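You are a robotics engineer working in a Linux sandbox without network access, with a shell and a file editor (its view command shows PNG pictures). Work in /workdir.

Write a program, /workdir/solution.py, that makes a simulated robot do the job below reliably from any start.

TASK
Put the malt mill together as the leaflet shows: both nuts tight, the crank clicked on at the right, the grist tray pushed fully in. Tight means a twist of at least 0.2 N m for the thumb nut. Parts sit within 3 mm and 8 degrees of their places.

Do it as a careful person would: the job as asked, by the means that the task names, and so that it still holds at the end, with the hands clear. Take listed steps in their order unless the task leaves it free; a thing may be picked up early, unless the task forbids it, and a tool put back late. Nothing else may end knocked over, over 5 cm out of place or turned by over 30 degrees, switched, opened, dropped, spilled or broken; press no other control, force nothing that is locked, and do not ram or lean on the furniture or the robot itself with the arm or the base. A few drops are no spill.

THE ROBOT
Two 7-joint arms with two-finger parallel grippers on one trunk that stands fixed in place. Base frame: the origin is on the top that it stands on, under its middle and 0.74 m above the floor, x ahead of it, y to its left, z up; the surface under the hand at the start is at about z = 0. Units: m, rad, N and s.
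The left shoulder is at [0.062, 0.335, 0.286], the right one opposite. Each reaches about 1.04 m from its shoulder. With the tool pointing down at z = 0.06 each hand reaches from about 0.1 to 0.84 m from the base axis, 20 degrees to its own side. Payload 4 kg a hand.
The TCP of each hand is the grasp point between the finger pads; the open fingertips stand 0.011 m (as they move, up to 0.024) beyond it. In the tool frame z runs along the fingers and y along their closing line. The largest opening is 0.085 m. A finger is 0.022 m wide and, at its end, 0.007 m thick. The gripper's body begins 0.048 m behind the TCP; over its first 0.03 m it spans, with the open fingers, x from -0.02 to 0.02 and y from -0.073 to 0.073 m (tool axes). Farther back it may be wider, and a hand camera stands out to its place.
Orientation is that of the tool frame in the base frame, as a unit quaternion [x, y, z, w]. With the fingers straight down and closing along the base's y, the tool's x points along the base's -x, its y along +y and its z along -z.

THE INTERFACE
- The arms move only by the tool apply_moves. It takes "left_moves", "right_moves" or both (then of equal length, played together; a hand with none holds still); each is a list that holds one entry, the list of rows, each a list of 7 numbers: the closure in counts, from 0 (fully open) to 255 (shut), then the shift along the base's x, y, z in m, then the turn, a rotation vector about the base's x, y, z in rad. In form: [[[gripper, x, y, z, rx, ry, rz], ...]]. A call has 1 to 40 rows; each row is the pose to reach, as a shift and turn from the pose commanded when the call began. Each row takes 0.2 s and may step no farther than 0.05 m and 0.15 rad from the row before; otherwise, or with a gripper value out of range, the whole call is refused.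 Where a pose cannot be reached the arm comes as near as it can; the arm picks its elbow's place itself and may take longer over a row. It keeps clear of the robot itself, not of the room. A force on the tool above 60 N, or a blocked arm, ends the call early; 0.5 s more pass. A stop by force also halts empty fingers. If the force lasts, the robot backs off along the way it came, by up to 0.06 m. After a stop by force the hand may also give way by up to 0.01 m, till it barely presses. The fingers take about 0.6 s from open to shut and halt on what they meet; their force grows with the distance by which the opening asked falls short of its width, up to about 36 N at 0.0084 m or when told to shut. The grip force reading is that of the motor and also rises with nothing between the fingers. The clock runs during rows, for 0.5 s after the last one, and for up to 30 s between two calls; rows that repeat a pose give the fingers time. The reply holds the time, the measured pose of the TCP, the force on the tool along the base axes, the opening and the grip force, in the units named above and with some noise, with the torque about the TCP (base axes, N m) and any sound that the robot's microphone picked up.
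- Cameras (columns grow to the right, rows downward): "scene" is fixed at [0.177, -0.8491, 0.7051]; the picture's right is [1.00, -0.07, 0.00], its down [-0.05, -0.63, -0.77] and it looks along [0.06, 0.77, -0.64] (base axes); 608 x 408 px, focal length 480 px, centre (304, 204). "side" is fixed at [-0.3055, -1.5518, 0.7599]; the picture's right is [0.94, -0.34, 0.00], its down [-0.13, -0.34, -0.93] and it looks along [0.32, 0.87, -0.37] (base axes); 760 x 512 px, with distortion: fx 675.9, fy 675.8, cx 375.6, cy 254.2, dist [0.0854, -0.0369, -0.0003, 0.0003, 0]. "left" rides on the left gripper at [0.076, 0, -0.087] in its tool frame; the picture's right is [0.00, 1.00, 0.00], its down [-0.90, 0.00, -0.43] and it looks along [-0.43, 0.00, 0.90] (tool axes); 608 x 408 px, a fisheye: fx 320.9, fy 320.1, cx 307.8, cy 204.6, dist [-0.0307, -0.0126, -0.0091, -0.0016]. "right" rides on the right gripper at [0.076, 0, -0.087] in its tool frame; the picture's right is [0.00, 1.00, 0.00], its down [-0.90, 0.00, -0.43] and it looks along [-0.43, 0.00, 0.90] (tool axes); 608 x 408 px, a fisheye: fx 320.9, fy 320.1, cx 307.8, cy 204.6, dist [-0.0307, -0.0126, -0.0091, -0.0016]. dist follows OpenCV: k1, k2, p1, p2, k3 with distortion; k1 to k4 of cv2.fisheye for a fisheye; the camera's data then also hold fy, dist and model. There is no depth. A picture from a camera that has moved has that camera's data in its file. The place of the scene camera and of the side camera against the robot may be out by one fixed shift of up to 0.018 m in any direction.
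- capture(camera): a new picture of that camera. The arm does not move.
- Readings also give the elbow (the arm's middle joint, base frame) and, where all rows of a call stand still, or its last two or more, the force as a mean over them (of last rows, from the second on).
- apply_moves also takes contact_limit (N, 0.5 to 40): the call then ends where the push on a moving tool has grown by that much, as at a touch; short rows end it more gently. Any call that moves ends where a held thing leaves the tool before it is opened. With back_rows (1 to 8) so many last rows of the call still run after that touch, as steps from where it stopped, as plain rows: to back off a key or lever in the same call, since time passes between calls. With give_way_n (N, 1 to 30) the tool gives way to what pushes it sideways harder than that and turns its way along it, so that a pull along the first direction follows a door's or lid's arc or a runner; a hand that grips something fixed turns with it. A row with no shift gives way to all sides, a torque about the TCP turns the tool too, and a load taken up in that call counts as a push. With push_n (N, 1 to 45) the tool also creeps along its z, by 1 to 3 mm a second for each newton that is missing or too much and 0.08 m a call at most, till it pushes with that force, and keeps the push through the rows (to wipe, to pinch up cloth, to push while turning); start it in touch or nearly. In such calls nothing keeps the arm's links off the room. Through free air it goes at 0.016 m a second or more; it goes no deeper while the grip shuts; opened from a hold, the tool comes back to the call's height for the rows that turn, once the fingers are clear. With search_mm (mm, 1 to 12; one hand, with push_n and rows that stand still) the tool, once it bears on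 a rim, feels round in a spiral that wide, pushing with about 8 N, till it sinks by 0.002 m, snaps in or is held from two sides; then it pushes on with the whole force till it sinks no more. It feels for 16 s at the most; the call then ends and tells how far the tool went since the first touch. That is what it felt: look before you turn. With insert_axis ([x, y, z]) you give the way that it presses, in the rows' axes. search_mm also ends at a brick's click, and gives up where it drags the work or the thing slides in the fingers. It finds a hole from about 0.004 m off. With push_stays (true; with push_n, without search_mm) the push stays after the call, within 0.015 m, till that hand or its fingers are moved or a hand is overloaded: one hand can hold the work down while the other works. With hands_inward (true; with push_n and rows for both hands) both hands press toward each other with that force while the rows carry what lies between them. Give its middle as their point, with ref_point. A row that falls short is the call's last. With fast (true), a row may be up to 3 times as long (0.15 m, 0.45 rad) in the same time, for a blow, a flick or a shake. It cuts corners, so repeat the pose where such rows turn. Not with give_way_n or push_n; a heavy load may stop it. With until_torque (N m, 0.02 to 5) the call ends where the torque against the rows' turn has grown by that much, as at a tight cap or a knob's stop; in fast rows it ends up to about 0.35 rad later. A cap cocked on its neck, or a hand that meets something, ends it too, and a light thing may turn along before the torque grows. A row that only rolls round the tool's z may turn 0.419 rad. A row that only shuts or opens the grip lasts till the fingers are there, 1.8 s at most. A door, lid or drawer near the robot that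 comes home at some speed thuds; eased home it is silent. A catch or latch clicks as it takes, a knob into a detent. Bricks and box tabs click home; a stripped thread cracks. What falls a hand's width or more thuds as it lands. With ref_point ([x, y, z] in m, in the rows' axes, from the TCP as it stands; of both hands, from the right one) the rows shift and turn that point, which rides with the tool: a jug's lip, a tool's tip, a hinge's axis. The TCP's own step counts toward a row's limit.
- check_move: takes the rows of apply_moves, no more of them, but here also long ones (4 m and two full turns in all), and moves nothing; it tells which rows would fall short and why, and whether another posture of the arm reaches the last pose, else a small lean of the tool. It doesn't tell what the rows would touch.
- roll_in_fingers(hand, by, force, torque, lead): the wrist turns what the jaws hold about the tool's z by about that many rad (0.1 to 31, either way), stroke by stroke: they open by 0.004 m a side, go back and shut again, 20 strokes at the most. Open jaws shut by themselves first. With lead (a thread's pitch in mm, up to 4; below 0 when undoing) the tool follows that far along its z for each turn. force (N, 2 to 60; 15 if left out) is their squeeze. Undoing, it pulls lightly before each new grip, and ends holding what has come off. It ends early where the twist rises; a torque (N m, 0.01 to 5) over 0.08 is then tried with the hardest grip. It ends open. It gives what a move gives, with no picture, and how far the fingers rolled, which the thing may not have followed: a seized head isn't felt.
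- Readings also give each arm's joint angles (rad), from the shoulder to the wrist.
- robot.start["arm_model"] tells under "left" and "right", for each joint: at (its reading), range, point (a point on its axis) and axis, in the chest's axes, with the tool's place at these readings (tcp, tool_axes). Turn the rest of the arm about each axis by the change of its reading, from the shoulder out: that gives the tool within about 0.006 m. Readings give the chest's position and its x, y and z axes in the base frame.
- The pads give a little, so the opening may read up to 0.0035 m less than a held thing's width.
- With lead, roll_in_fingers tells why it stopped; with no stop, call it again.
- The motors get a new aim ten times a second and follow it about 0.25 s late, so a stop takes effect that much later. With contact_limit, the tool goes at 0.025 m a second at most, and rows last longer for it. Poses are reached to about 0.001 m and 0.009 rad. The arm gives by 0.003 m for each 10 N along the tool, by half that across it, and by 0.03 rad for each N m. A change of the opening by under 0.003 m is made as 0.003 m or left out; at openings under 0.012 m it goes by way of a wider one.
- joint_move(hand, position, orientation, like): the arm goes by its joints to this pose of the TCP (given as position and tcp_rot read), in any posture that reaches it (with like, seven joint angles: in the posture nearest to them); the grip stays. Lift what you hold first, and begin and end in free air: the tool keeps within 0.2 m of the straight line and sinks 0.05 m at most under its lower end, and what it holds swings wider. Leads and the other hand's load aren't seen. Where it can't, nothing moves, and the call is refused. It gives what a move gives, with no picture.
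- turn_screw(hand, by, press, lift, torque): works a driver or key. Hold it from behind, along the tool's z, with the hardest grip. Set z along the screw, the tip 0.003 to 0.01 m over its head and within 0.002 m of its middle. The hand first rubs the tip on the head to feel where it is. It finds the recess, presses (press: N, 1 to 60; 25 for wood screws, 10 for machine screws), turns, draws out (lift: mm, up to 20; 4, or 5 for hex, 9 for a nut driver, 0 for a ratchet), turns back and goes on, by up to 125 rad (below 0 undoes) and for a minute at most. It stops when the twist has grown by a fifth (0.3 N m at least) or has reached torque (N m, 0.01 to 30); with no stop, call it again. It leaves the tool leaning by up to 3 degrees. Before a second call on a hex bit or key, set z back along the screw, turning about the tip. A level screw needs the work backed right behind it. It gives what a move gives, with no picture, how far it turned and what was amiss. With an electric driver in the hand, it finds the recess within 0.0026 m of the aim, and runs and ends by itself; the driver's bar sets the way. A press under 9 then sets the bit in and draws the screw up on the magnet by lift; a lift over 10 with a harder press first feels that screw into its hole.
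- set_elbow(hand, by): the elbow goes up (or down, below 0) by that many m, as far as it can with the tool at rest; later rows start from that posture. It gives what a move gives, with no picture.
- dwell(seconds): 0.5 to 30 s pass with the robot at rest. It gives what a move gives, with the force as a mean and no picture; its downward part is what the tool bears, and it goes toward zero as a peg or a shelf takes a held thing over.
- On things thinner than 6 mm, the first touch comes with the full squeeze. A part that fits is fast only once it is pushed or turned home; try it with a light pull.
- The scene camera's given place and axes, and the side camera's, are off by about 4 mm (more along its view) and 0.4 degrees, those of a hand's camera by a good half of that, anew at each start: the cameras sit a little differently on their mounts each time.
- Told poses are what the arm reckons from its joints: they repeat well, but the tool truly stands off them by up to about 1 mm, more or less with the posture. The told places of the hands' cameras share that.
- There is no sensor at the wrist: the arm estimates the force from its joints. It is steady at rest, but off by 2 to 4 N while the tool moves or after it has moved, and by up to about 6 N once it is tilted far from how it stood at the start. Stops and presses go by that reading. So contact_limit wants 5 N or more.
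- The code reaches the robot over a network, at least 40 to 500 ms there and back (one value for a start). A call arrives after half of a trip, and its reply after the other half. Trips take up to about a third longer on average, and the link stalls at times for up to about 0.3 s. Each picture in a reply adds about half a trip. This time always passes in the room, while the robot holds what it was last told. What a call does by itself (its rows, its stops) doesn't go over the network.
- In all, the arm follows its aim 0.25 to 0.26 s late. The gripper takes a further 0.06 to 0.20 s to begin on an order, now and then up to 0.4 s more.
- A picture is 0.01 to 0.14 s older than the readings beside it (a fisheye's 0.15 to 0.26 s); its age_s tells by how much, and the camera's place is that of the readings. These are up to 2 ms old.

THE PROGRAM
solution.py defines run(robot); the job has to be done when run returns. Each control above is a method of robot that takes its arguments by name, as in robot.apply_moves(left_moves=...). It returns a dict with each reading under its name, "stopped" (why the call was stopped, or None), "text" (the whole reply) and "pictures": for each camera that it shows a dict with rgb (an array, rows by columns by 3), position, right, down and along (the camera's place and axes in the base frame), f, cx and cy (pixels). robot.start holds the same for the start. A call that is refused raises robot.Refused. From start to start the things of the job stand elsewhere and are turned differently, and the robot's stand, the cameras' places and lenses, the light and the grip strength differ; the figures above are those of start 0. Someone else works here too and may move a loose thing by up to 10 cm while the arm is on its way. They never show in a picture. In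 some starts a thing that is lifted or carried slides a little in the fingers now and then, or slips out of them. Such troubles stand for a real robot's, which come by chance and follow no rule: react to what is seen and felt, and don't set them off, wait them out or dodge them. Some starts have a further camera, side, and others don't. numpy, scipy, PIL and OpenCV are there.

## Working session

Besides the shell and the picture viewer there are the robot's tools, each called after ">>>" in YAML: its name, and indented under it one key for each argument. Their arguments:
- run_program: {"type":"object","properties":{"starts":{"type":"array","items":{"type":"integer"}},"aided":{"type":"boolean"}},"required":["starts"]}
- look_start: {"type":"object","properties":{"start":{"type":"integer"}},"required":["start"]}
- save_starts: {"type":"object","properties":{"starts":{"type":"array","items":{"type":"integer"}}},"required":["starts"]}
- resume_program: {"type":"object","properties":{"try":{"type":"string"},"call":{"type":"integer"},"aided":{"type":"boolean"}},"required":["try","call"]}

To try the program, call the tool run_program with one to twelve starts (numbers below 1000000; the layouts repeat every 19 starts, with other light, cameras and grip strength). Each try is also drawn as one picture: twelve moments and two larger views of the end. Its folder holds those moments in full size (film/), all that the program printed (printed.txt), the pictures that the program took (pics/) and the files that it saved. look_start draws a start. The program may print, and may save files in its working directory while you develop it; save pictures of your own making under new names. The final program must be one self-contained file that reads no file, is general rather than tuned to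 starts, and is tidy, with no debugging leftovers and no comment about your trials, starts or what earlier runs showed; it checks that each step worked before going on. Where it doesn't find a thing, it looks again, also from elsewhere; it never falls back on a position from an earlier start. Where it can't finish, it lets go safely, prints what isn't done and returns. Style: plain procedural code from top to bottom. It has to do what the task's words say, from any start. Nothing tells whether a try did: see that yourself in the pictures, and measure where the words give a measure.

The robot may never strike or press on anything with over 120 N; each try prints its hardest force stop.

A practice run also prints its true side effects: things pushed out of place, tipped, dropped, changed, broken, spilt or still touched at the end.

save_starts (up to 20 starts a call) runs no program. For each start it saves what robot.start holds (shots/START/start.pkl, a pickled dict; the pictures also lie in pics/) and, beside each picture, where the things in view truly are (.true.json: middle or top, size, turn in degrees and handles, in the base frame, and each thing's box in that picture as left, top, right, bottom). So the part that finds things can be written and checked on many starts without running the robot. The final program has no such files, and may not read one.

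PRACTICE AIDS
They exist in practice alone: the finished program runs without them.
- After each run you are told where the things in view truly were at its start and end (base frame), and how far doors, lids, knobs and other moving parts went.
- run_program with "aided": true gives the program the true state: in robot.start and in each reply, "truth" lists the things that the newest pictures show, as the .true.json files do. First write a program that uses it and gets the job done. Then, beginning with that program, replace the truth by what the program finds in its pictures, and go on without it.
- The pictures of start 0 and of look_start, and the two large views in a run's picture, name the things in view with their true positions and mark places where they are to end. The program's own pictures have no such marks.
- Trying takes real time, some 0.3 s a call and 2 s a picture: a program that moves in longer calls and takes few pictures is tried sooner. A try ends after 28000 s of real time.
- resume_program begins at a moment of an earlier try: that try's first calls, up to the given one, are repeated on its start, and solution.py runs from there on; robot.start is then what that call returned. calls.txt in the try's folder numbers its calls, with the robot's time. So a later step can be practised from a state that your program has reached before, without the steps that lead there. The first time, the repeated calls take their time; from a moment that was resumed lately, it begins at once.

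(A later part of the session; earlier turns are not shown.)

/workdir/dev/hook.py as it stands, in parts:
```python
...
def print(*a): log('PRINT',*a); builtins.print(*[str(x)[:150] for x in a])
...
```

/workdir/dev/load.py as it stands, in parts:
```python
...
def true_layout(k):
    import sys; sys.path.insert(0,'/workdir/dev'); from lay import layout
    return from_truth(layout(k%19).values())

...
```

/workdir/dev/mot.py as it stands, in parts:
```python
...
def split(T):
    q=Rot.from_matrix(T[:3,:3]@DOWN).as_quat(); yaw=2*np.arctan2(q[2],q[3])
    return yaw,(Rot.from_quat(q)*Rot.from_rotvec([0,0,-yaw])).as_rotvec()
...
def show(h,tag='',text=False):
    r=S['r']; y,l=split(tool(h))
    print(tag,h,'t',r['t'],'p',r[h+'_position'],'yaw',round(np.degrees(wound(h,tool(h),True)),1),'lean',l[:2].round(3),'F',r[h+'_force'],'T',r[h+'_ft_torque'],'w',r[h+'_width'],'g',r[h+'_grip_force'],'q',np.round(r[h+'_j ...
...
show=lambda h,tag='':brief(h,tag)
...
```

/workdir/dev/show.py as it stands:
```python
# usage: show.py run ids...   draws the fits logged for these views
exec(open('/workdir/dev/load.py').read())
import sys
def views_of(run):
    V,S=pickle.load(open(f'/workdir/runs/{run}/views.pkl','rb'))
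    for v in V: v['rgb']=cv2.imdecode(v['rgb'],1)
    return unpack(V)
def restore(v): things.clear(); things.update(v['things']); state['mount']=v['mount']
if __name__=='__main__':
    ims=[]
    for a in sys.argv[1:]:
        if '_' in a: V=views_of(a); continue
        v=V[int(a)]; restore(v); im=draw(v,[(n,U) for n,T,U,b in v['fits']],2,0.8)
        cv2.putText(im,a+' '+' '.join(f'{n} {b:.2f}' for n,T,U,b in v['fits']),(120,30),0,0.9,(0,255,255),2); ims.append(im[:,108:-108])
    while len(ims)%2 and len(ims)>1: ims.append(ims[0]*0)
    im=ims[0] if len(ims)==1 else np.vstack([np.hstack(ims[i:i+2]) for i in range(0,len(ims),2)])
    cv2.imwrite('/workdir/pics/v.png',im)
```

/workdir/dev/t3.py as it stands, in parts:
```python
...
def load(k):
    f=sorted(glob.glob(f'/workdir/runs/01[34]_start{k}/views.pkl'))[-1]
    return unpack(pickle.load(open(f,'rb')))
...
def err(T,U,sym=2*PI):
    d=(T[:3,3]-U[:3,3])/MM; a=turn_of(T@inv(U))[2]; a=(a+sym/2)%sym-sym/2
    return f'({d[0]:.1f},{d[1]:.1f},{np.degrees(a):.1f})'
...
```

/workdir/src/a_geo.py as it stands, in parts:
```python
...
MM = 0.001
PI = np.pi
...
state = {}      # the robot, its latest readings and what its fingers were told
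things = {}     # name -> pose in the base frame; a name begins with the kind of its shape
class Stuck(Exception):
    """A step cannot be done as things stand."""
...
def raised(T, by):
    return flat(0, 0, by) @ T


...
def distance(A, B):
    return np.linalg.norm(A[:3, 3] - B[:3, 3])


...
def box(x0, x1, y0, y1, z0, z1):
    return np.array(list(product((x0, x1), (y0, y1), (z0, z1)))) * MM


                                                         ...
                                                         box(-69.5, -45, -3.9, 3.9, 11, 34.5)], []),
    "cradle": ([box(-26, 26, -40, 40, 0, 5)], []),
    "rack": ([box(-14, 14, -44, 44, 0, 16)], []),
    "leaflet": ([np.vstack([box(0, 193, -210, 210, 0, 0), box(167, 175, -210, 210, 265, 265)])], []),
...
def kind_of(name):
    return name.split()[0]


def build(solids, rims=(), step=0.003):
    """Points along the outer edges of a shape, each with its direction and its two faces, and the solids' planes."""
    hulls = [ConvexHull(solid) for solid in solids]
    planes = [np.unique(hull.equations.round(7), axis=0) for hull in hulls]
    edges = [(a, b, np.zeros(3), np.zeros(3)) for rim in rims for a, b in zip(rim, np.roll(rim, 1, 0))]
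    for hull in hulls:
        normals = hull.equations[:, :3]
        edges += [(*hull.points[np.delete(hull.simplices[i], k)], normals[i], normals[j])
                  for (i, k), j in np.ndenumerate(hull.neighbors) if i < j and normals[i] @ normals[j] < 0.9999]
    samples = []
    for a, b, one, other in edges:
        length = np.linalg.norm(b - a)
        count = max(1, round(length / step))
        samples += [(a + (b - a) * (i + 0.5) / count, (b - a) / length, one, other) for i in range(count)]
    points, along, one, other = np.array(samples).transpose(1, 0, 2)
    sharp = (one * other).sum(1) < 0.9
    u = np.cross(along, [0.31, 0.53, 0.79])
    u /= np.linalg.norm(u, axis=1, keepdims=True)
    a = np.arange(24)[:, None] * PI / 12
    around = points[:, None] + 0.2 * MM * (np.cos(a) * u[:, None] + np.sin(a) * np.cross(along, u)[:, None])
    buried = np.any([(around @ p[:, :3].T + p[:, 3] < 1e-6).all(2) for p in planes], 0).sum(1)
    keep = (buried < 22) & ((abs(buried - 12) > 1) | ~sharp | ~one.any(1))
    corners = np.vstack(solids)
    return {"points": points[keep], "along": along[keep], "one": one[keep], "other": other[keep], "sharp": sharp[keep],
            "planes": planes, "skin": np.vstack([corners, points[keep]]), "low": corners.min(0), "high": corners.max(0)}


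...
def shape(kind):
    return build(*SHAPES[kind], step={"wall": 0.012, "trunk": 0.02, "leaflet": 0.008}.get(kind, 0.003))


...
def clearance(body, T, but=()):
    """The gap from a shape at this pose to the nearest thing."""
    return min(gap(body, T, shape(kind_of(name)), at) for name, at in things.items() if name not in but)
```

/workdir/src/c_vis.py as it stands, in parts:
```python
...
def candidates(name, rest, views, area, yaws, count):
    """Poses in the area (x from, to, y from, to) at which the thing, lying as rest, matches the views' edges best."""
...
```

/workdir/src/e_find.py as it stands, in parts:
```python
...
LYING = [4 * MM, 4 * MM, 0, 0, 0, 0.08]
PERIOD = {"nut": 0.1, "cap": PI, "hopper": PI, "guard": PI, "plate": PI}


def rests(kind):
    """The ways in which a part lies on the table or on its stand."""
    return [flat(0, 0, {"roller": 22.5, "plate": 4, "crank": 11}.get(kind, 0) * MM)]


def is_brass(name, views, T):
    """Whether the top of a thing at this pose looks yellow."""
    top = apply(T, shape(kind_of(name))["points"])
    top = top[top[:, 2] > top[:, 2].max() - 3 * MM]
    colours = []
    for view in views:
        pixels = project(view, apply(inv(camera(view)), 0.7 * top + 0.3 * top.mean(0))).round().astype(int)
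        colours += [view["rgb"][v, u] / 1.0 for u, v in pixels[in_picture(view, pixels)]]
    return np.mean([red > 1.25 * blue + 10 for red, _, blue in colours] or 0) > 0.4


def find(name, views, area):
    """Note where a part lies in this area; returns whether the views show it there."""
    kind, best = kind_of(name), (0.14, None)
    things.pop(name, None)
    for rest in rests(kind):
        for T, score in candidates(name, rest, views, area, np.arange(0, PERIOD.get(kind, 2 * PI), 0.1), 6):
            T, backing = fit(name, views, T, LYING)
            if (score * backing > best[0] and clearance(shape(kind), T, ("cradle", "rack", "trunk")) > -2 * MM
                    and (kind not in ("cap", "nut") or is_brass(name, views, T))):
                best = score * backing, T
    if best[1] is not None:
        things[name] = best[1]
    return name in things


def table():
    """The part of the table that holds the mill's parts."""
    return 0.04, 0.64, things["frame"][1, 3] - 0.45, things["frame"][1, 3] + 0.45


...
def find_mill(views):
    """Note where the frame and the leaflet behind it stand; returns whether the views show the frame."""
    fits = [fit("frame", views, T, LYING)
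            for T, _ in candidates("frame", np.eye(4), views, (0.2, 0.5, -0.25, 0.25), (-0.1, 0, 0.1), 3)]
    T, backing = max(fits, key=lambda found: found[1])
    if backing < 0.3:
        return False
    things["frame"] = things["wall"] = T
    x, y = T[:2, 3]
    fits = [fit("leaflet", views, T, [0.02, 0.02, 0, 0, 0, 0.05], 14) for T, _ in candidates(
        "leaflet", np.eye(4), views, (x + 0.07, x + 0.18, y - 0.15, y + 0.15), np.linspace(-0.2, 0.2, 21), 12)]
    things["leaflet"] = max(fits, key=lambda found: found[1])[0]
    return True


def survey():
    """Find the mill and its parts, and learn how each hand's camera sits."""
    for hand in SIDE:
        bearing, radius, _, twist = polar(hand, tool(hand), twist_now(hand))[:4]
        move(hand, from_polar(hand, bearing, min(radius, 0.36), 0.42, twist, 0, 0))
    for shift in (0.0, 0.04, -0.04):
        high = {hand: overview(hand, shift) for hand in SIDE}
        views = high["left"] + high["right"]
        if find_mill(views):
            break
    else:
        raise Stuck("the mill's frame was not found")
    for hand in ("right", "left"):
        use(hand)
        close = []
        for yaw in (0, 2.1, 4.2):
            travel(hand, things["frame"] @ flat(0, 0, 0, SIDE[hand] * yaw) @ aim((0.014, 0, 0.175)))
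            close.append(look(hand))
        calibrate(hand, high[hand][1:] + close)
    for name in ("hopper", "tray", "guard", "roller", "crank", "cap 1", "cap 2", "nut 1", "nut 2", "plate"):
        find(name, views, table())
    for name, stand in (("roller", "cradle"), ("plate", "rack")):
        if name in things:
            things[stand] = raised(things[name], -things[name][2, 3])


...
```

View /workdir/pics/v.png

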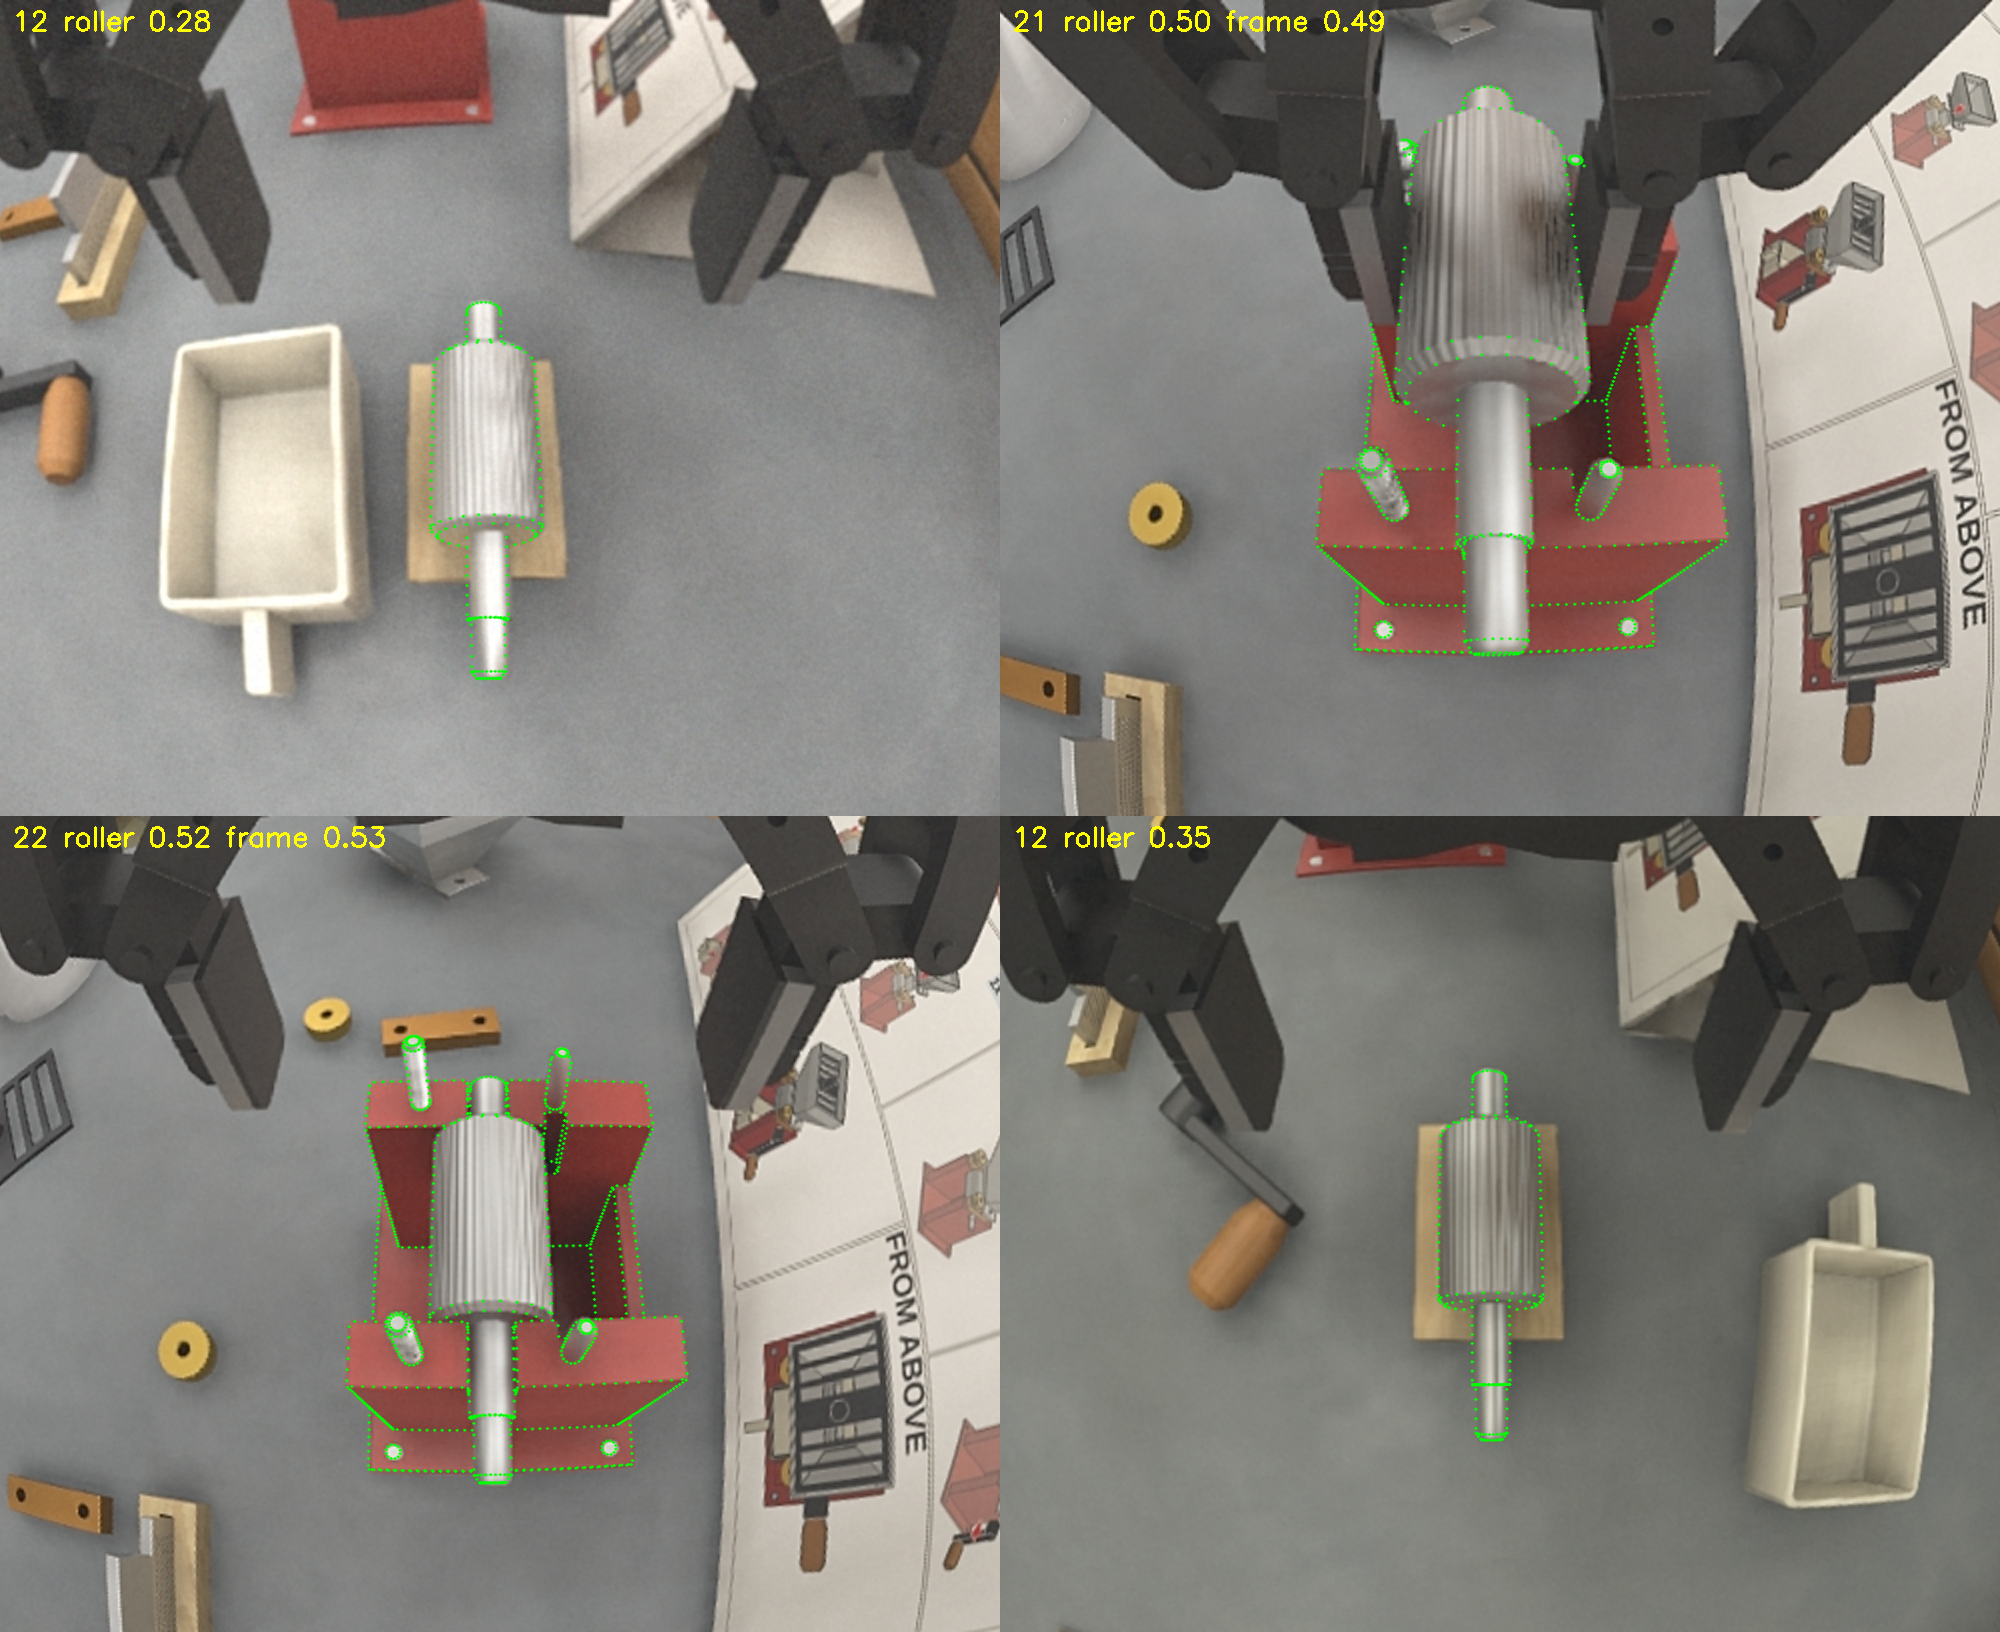

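```bash
cd /workdir && cat > dev/t8.py <<'EOF'
exec(open('/workdir/dev/show.py').read().split("if __name__")[0])
runs=[(views_of(f'015_start{k}'),true_layout(k)) for k in (10,1,4)]
def score(kind,d):
    SHAPES[kind]=([box(-d[0],d[0],-d[1],d[1],0,d[2])],[]); shape.cache_clear(); out=[]
    for V,L in runs:
        things.clear(); things.update(L); state['mount']=V[12]['mount']
        T,b=fit(kind,V[:14],L[kind],[2*MM,2*MM,0,0,0,0.02]); out.append(b)
    return np.mean(out),((T-L[kind])[:2,3]/MM).round(1)
for kind,d in (('rack',[14,44,16]),('cradle',[26,40,5])):
    best=score(kind,d)
    for step in (2,1,0.5):
        for it in range(2):
            for i in range(3):
                for s in (step,-step):
                    e=list(d); e[i]+=s; r=score(kind,e)
                    if r[0]>best[0]: best,d=r,e
    print(kind,d,best)
EOF
python3 dev/t8.py
```

```text
rack [14, 43.5, 15] (np.float64(0.5892658287265254), array([-0.3,  0.3]))
cradle [26, 40, 4] (np.float64(0.5122983628750822), array([-0.8, -0.6]))
```

```bash
cd /workdir && python3 - <<'EOF'
p='/workdir/src/a_geo.py'; s=open(p).read()
s=s.replace('box(-26, 26, -40, 40, 0, 5)','box(-26, 26, -40, 40, 0, 4)').replace('box(-14, 14, -44, 44, 0, 16)','box(-14, 14, -43.5, 43.5, 0, 15)')
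s=s.replace('''    corners = np.vstack(solids)
''','''    corners = np.vstack([*solids, *(solid.mean(0) for solid in solids)])
''')
open(p,'w').write(s)
p='/workdir/src/e_find.py'; s=open(p).read()
s=s.replace('''"plate": PI}
''','''"plate": PI, "rack": PI}
YELLOW = {"cap": True, "nut": True, "rack": True, "plate": False, "roller": False}
''')
s=s.replace('def is_brass','def is_yellow').replace('looks yellow."""','has the colour of brass, copper or wood."""')
s=s.replace('''    for rest in rests(kind):
        for T, score in candidates(name, rest, views, area, np.arange(0, PERIOD.get(kind, 2 * PI), 0.1), 6):
            T, backing = fit(name, views, T, LYING)
            if (score * backing > best[0] and clearance(shape(kind), T, ("cradle", "rack", "trunk")) > -2 * MM
                    and (kind not in ("cap", "nut") or is_brass(name, views, T))):
''','''    for rest in rests(kind):
        if kind == "plate" and "rack" in things:
            area = np.repeat(things["rack"][:2, 3], 2) + [-0.01, 0.01, -0.01, 0.01]
        for T, score in candidates(name, rest, views, area, np.arange(0, PERIOD.get(kind, 2 * PI), 0.1), 8):
            T, backing = fit(name, views, T, LYING)
            if (score * backing > best[0] and clearance(shape(kind), T, ("cradle", "rack", "trunk")) > -2 * MM
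                    and (kind not in YELLOW or YELLOW[kind] == is_yellow(name, views, T))):
''')
s=s.replace('''"nut 2", "plate"):
        find(name, views, table())
    for name, stand in (("roller", "cradle"), ("plate", "rack")):
        if name in things:
            things[stand] = raised(things[name], -things[name][2, 3])
''','''"nut 2", "rack", "plate"):
        find(name, views, table())
    if "roller" in things:
        things["cradle"] = raised(things["roller"], -things["roller"][2, 3])
''')
open(p,'w').write(s)
p='/workdir/src/f_job.py'; s=open(p).read()
s=s.replace('''    if backing < 0.3:
        raise Stuck("it is not where it was")''','''    if backing < 0.22:
        raise Stuck("it is not where it was")''')
open(p,'w').write(s)
EOF
cat > dev/t9.py <<'EOF'
exec(open('/workdir/dev/t3.py').read().split("if __name__")[0])
SYM={'nut':0.01,'cap':PI,'hopper':PI,'guard':PI,'plate':PI,'rack':PI}
for k in [int(a) for a in sys.argv[1:]]:
    V=load(k); L=true_layout(k); things.clear(); th,state['mount']=pickle.load(open(f'/workdir/dev/cal{k}.pkl','rb')); things['trunk']=np.eye(4); t=time.time()
    S=V[:3]+V[6:9]; find_mill(S); out=[err(things['leaflet'],L['leaflet'])]
    for name in ("hopper", "tray", "guard", "roller", "crank", "cap 1", "cap 2", "nut 1", "nut 2", "rack", "plate"):
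        kd=kind_of(name)
        if find(name,S,table()):
            T=things[name]; n,U=min(((n,U) for n,U in L.items() if kind_of(n)==kd),key=lambda nU:distance(nU[1],T)); out.append(n+err(T,U,SYM.get(kd,2*PI)))
        else: out.append(name+' NONE')
    print(k,*out,round(time.time()-t,1))
EOF
python3 dev/t9.py 10 19 20 21 22 23 24 25 26 27
```

```text
10 (0.8,1.2,0.5) hopper(-0.6,-0.2,0.3) tray(-0.2,-0.5,1.2) guard(-0.7,0.7,-0.2) roller(-1.6,0.4,0.8) crank(-0.7,0.6,-0.2) cap 1(-0.3,-0.4,-0.2) cap 2(-0.8,0.7,-0.1) nut 2(-1.0,0.8,0.1) nut 1(-1.2,0.3,-0.2) rack(-1.2,0.3,-0.2) plate(-0.9,0.7,0.0) 8.8
19 (2.4,0.8,-0.3) hopper(0.9,0.9,0.3) tray(0.9,-1.9,-0.4) guard(1.1,1.1,0.1) roller(0.4,-0.9,2.1) crank(-0.2,-0.1,-0.3) cap 2(1.0,-0.1,-0.8) cap 1(1.0,-0.5,-0.5) nut 1(0.2,0.3,-0.0) nut 2(0.2,0.2,-0.1) rack(0.5,-0.6,0.1) plate(0.6,-1.1,0.3) 8.6
20 (2.0,-1.5,0.1) hopper(1.2,-0.5,-0.6) tray(-1.5,-0.5,-0.6) guard(0.4,-0.5,-0.1) roller(-1.6,-1.3,-2.0) crank(-0.6,-0.3,-0.5) cap 1(-0.4,-0.8,-0.0) cap 2(0.3,-1.4,-0.7) nut 2(0.1,-1.3,0.0) nut 1(0.6,-1.0,0.2) rack(-0.8,-1.2,-0.2) plate(-0.2,-1.1,-0.1) 9.3
21 (1.7,-1.2,0.3) hopper(0.3,-0.2,0.0) tray(-1.6,-1.1,-0.2) guard(0.2,-0.8,-0.5) roller(-1.7,-1.6,-0.3) crank(-0.8,0.0,-0.6) cap 1(0.5,-0.5,-0.5) cap 2(0.3,-0.1,-0.9) nut 1(0.0,0.1,-0.2) nut 2(0.4,0.1,-0.0) rack(-1.2,-0.5,-0.1) plate(-0.5,-0.5,0.2) 9.7
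22 (0.1,-0.9,-0.3) hopper(-0.2,-0.6,-0.1) tray(-2.0,2.8,-0.9) guard(-0.3,-1.1,-0.1) roller(-2.9,0.5,-1.3) crank(-3.2,0.8,0.5) cap 1(-0.2,-1.0,0.1) cap 2(-0.9,-1.0,-0.3) nut 2(0.2,-0.8,-0.0) nut 1(-0.0,-1.1,0.1) rack(-2.1,0.1,-0.2) plate(-1.4,1.4,-0.3) 9.9
23 (3.5,-0.7,-0.1) hopper(0.9,0.1,0.4) tray(-0.2,-0.7,-0.5) guard(-0.0,-0.7,-0.3) roller(-0.6,-0.9,-0.4) crank(1.0,-0.2,-1.0) cap 2(1.1,-0.4,-0.6) cap 1(0.2,0.5,-0.1) nut 2(0.8,-0.0,-0.2) nut 1(0.4,-0.3,-0.2) rack(0.9,-0.2,0.1) plate(1.0,-0.5,0.2) 9.9
24 (2.6,-0.4,0.0) hopper(1.0,-0.7,-0.5) tray(-0.9,-0.3,0.4) guard(0.8,-0.3,0.1) roller(0.2,-0.2,1.8) crank(0.3,0.7,-0.1) cap 2(0.8,0.1,-0.1) cap 1(0.1,0.7,-0.5) nut 1(0.6,0.0,-0.2) nut 2(0.5,-0.3,-0.3) rack(0.3,0.4,0.0) plate(0.5,0.6,0.1) 9.2
25 (2.0,-1.4,0.4) hopper(0.1,-0.2,-0.5) tray(1.5,0.1,0.0) guard(0.3,-0.8,-0.5) roller(0.3,-0.9,1.0) crank(0.5,-0.3,0.1) cap 1(0.6,-0.0,-0.4) cap 2(0.5,-0.4,-0.1) nut 2(0.0,0.0,0.2) nut 1(0.5,0.4,-0.1) rack(0.3,0.5,-0.2) plate(0.5,-0.2,1.1) 8.6
26 (1.7,-1.3,-0.2) hopper(1.4,-0.7,0.2) tray(-0.3,-0.9,-0.6) guard(0.8,-0.8,0.2) roller(-0.7,-0.2,-0.8) crank(-0.4,-0.3,0.1) cap 1(0.9,-0.3,0.2) cap 2(0.7,-0.7,0.4) nut 1(0.9,0.0,0.1) nut 2(0.6,-0.5,0.0) rack(0.2,0.1,-0.2) plate(0.3,0.4,-0.2) 9.1
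27 (1.1,-0.1,0.6) hopper(-0.7,0.3,-0.1) tray(0.5,1.2,0.1) guard(0.4,-0.7,-0.2) roller(-1.0,0.2,-0.7) crank(-0.3,0.2,-0.7) cap 2(0.4,0.4,0.1) cap 1(0.8,0.7,-0.4) nut 2(0.2,0.1,-0.1) nut 1(-0.3,0.2,0.0) rack(-0.4,0.5,-0.1) plate(0.1,0.5,0.0) 9.3
```

>>> run_program:
  starts: [10,1,4]
  aided: true

```text
start 10: the program ran to its end; ended at 923 s after 358 calls; force stops 0; side effects: none; picture: runs/016_start10/film.png
truly, at the start (base frame, m): fluted roller middle [0.396, -0.341, 0.023], turned 180.0 degrees; crush plate middle [0.215, -0.21, 0.032], turned -90.0 degrees; bearing cap middle [0.234, 0.322, 0.006], turned -8.0 degrees; bearing cap middle [0.284, -0.031, 0.006], turned 163.0 degrees; hopper middle [0.362, 0.167, 0.042], turned -106.0 degrees; finger guard middle [0.187, 0.09, 0.014], turned -93.0 degrees; grist tray middle [0.525, -0.379, 0.02], turned 172.0 degrees; thumb nut middle [0.403, 0.023, 0.007], turned 149.0 degrees; thumb nut middle [0.207, -0.079, 0.007], turned -155.0 degrees; crank middle [0.286, -0.314, 0.011], turned -39.0 degrees; leaflet middle [0.563, -0.045, 0.133], turned -95.0 degrees; drilled pipe middle [0.342, -0.544, 0.017], turned -90.0 degrees
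truly, at the end (base frame, m): fluted roller middle [0.347, -0.09, 0.092], turned 180.0 degrees; crush plate middle [0.368, -0.08, 0.096], turned 90.0 degrees; bearing cap middle [0.347, -0.04, 0.104], turned -90.0 degrees; bearing cap middle [0.346, -0.12, 0.104], turned 90.0 degrees; hopper middle [0.367, -0.08, 0.152], turned 90.0 degrees; finger guard middle [0.368, -0.08, 0.188], turned 90.0 degrees; grist tray middle [0.335, -0.08, 0.024], turned -90.0 degrees; thumb nut middle [0.326, -0.12, 0.117], turned 126.0 degrees; thumb nut middle [0.326, -0.04, 0.117], turned -179.0 degrees; crank middle [0.347, -0.167, 0.062], turned 146.0 degrees; stop end middle [0.22, -0.595, 0.019], turned -90.0 degrees; stop end middle [0.22, -0.645, 0.019], turned -90.0 degrees; stop end middle [0.22, -0.545, 0.019], turned -90.0 degrees; drilled pipe middle [0.342, -0.594, 0.017], turned -90.0 degrees; drilled pipe middle [0.342, -0.644, 0.017], turned -90.0 degrees; drilled pipe middle [0.342, -0.544, 0.017], turned -90.0 degrees
The mill is put together.

start 1: the program ran to its end; ended at 859 s after 424 calls; force stops 0; side effects: none; picture: runs/016_start1/film.png
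truly, at the start (base frame, m): fluted roller middle [0.446, -0.191, 0.023], turned 180.0 degrees; crush plate middle [0.265, -0.06, 0.032], turned -90.0 degrees; bearing cap middle [0.196, -0.03, 0.006], turned 91.0 degrees; bearing cap middle [0.374, 0.226, 0.006], turned -82.0 degrees; hopper middle [0.356, 0.406, 0.042], turned -50.0 degrees; finger guard middle [0.083, 0.179, 0.014], turned 36.0 degrees; grist tray middle [0.375, -0.202, 0.02], turned 5.0 degrees; thumb nut middle [0.311, 0.236, 0.007], turned 88.0 degrees; thumb nut middle [0.266, 0.05, 0.007], turned 137.0 degrees; crank middle [0.243, -0.161, 0.011], turned 9.0 degrees; leaflet middle [0.602, 0.117, 0.133], turned -96.0 degrees
truly, at the end (base frame, m): fluted roller middle [0.397, 0.06, 0.092], turned 180.0 degrees; crush plate middle [0.418, 0.07, 0.096], turned -90.0 degrees; bearing cap middle [0.397, 0.03, 0.104], turned 91.0 degrees; bearing cap middle [0.397, 0.11, 0.104], turned -90.0 degrees; hopper middle [0.419, 0.069, 0.152], turned -90.0 degrees; finger guard middle [0.419, 0.069, 0.188], turned -90.0 degrees; grist tray middle [0.385, 0.071, 0.024], turned -91.0 degrees; thumb nut middle [0.376, 0.03, 0.117], turned 64.0 degrees; thumb nut middle [0.376, 0.11, 0.117], turned 157.0 degrees; crank middle [0.398, -0.017, 0.062], turned 0.0 degrees; stop end middle [0.27, -0.495, 0.019], turned -90.0 degrees; stop end middle [0.27, -0.445, 0.019], turned -90.0 degrees; drilled pipe middle [0.392, -0.494, 0.017], turned -90.0 degrees; four-way tee middle [0.432, -0.67, 0.022], turned -90.0 degrees; stop end middle [0.27, -0.395, 0.019], turned -90.0 degrees; drilled pipe middle [0.392, -0.444, 0.017], turned -90.0 degrees
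The mill is put together.

start 4: the program ran to its end; ended at 1114 s after 662 calls; force stops 0; side effects: none; picture: runs/016_start4/film.png
truly, at the start (base frame, m): fluted roller middle [0.446, -0.191, 0.023], turned 180.0 degrees; crush plate middle [0.265, -0.06, 0.032], turned -90.0 degrees; bearing cap middle [0.558, 0.366, 0.006], turned -8.0 degrees; bearing cap middle [0.36, -0.038, 0.006], turned 75.0 degrees; hopper middle [0.309, 0.163, 0.042], turned -170.0 degrees; finger guard middle [0.186, 0.432, 0.014], turned -76.0 degrees; grist tray middle [0.119, -0.121, 0.02], turned -175.0 degrees; thumb nut middle [0.215, 0.259, 0.007], turned -90.0 degrees; thumb nut middle [0.157, 0.159, 0.007], turned -87.0 degrees; crank middle [0.34, -0.164, 0.011], turned -22.0 degrees; leaflet middle [0.628, -0.009, 0.133], turned -88.0 degrees; drilled pipe middle [0.392, -0.394, 0.017], turned -90.0 degrees
truly, at the end (base frame, m): fluted roller middle [0.397, 0.06, 0.092], turned 180.0 degrees; crush plate middle [0.418, 0.07, 0.096], turned -90.0 degrees; bearing cap middle [0.397, 0.029, 0.104], turned -90.0 degrees; bearing cap middle [0.397, 0.11, 0.104], turned -90.0 degrees; hopper middle [0.418, 0.069, 0.152], turned 90.0 degrees; finger guard middle [0.417, 0.069, 0.188], turned -90.0 degrees; grist tray middle [0.119, -0.121, 0.02], turned -175.0 degrees; thumb nut middle [0.376, 0.11, 0.117], turned -123.0 degrees; thumb nut middle [0.376, 0.03, 0.117], turned -158.0 degrees; crank middle [0.343, -0.05, 0.011], turned -21.0 degrees; stop end middle [0.27, -0.495, 0.019], turned -90.0 degrees; stop end middle [0.27, -0.445, 0.019], turned -90.0 degrees; drilled pipe middle [0.383, -0.495, 0.017], turned -90.0 degrees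; four-way tee middle [0.431, -0.67, 0.022], turned -90.0 degrees; stop end middle [0.27, -0.395, 0.019], turned -90.0 degrees; drilled pipe middle [0.392, -0.444, 0.017], turned -90.0 degrees
crank: it does not go onto the shaft
crank: the fingers did not close on it as they should
crank: the fingers met something on their way down
crank: the fingers met something on their way down
Not done (it went wrong too often): crank, tray
```

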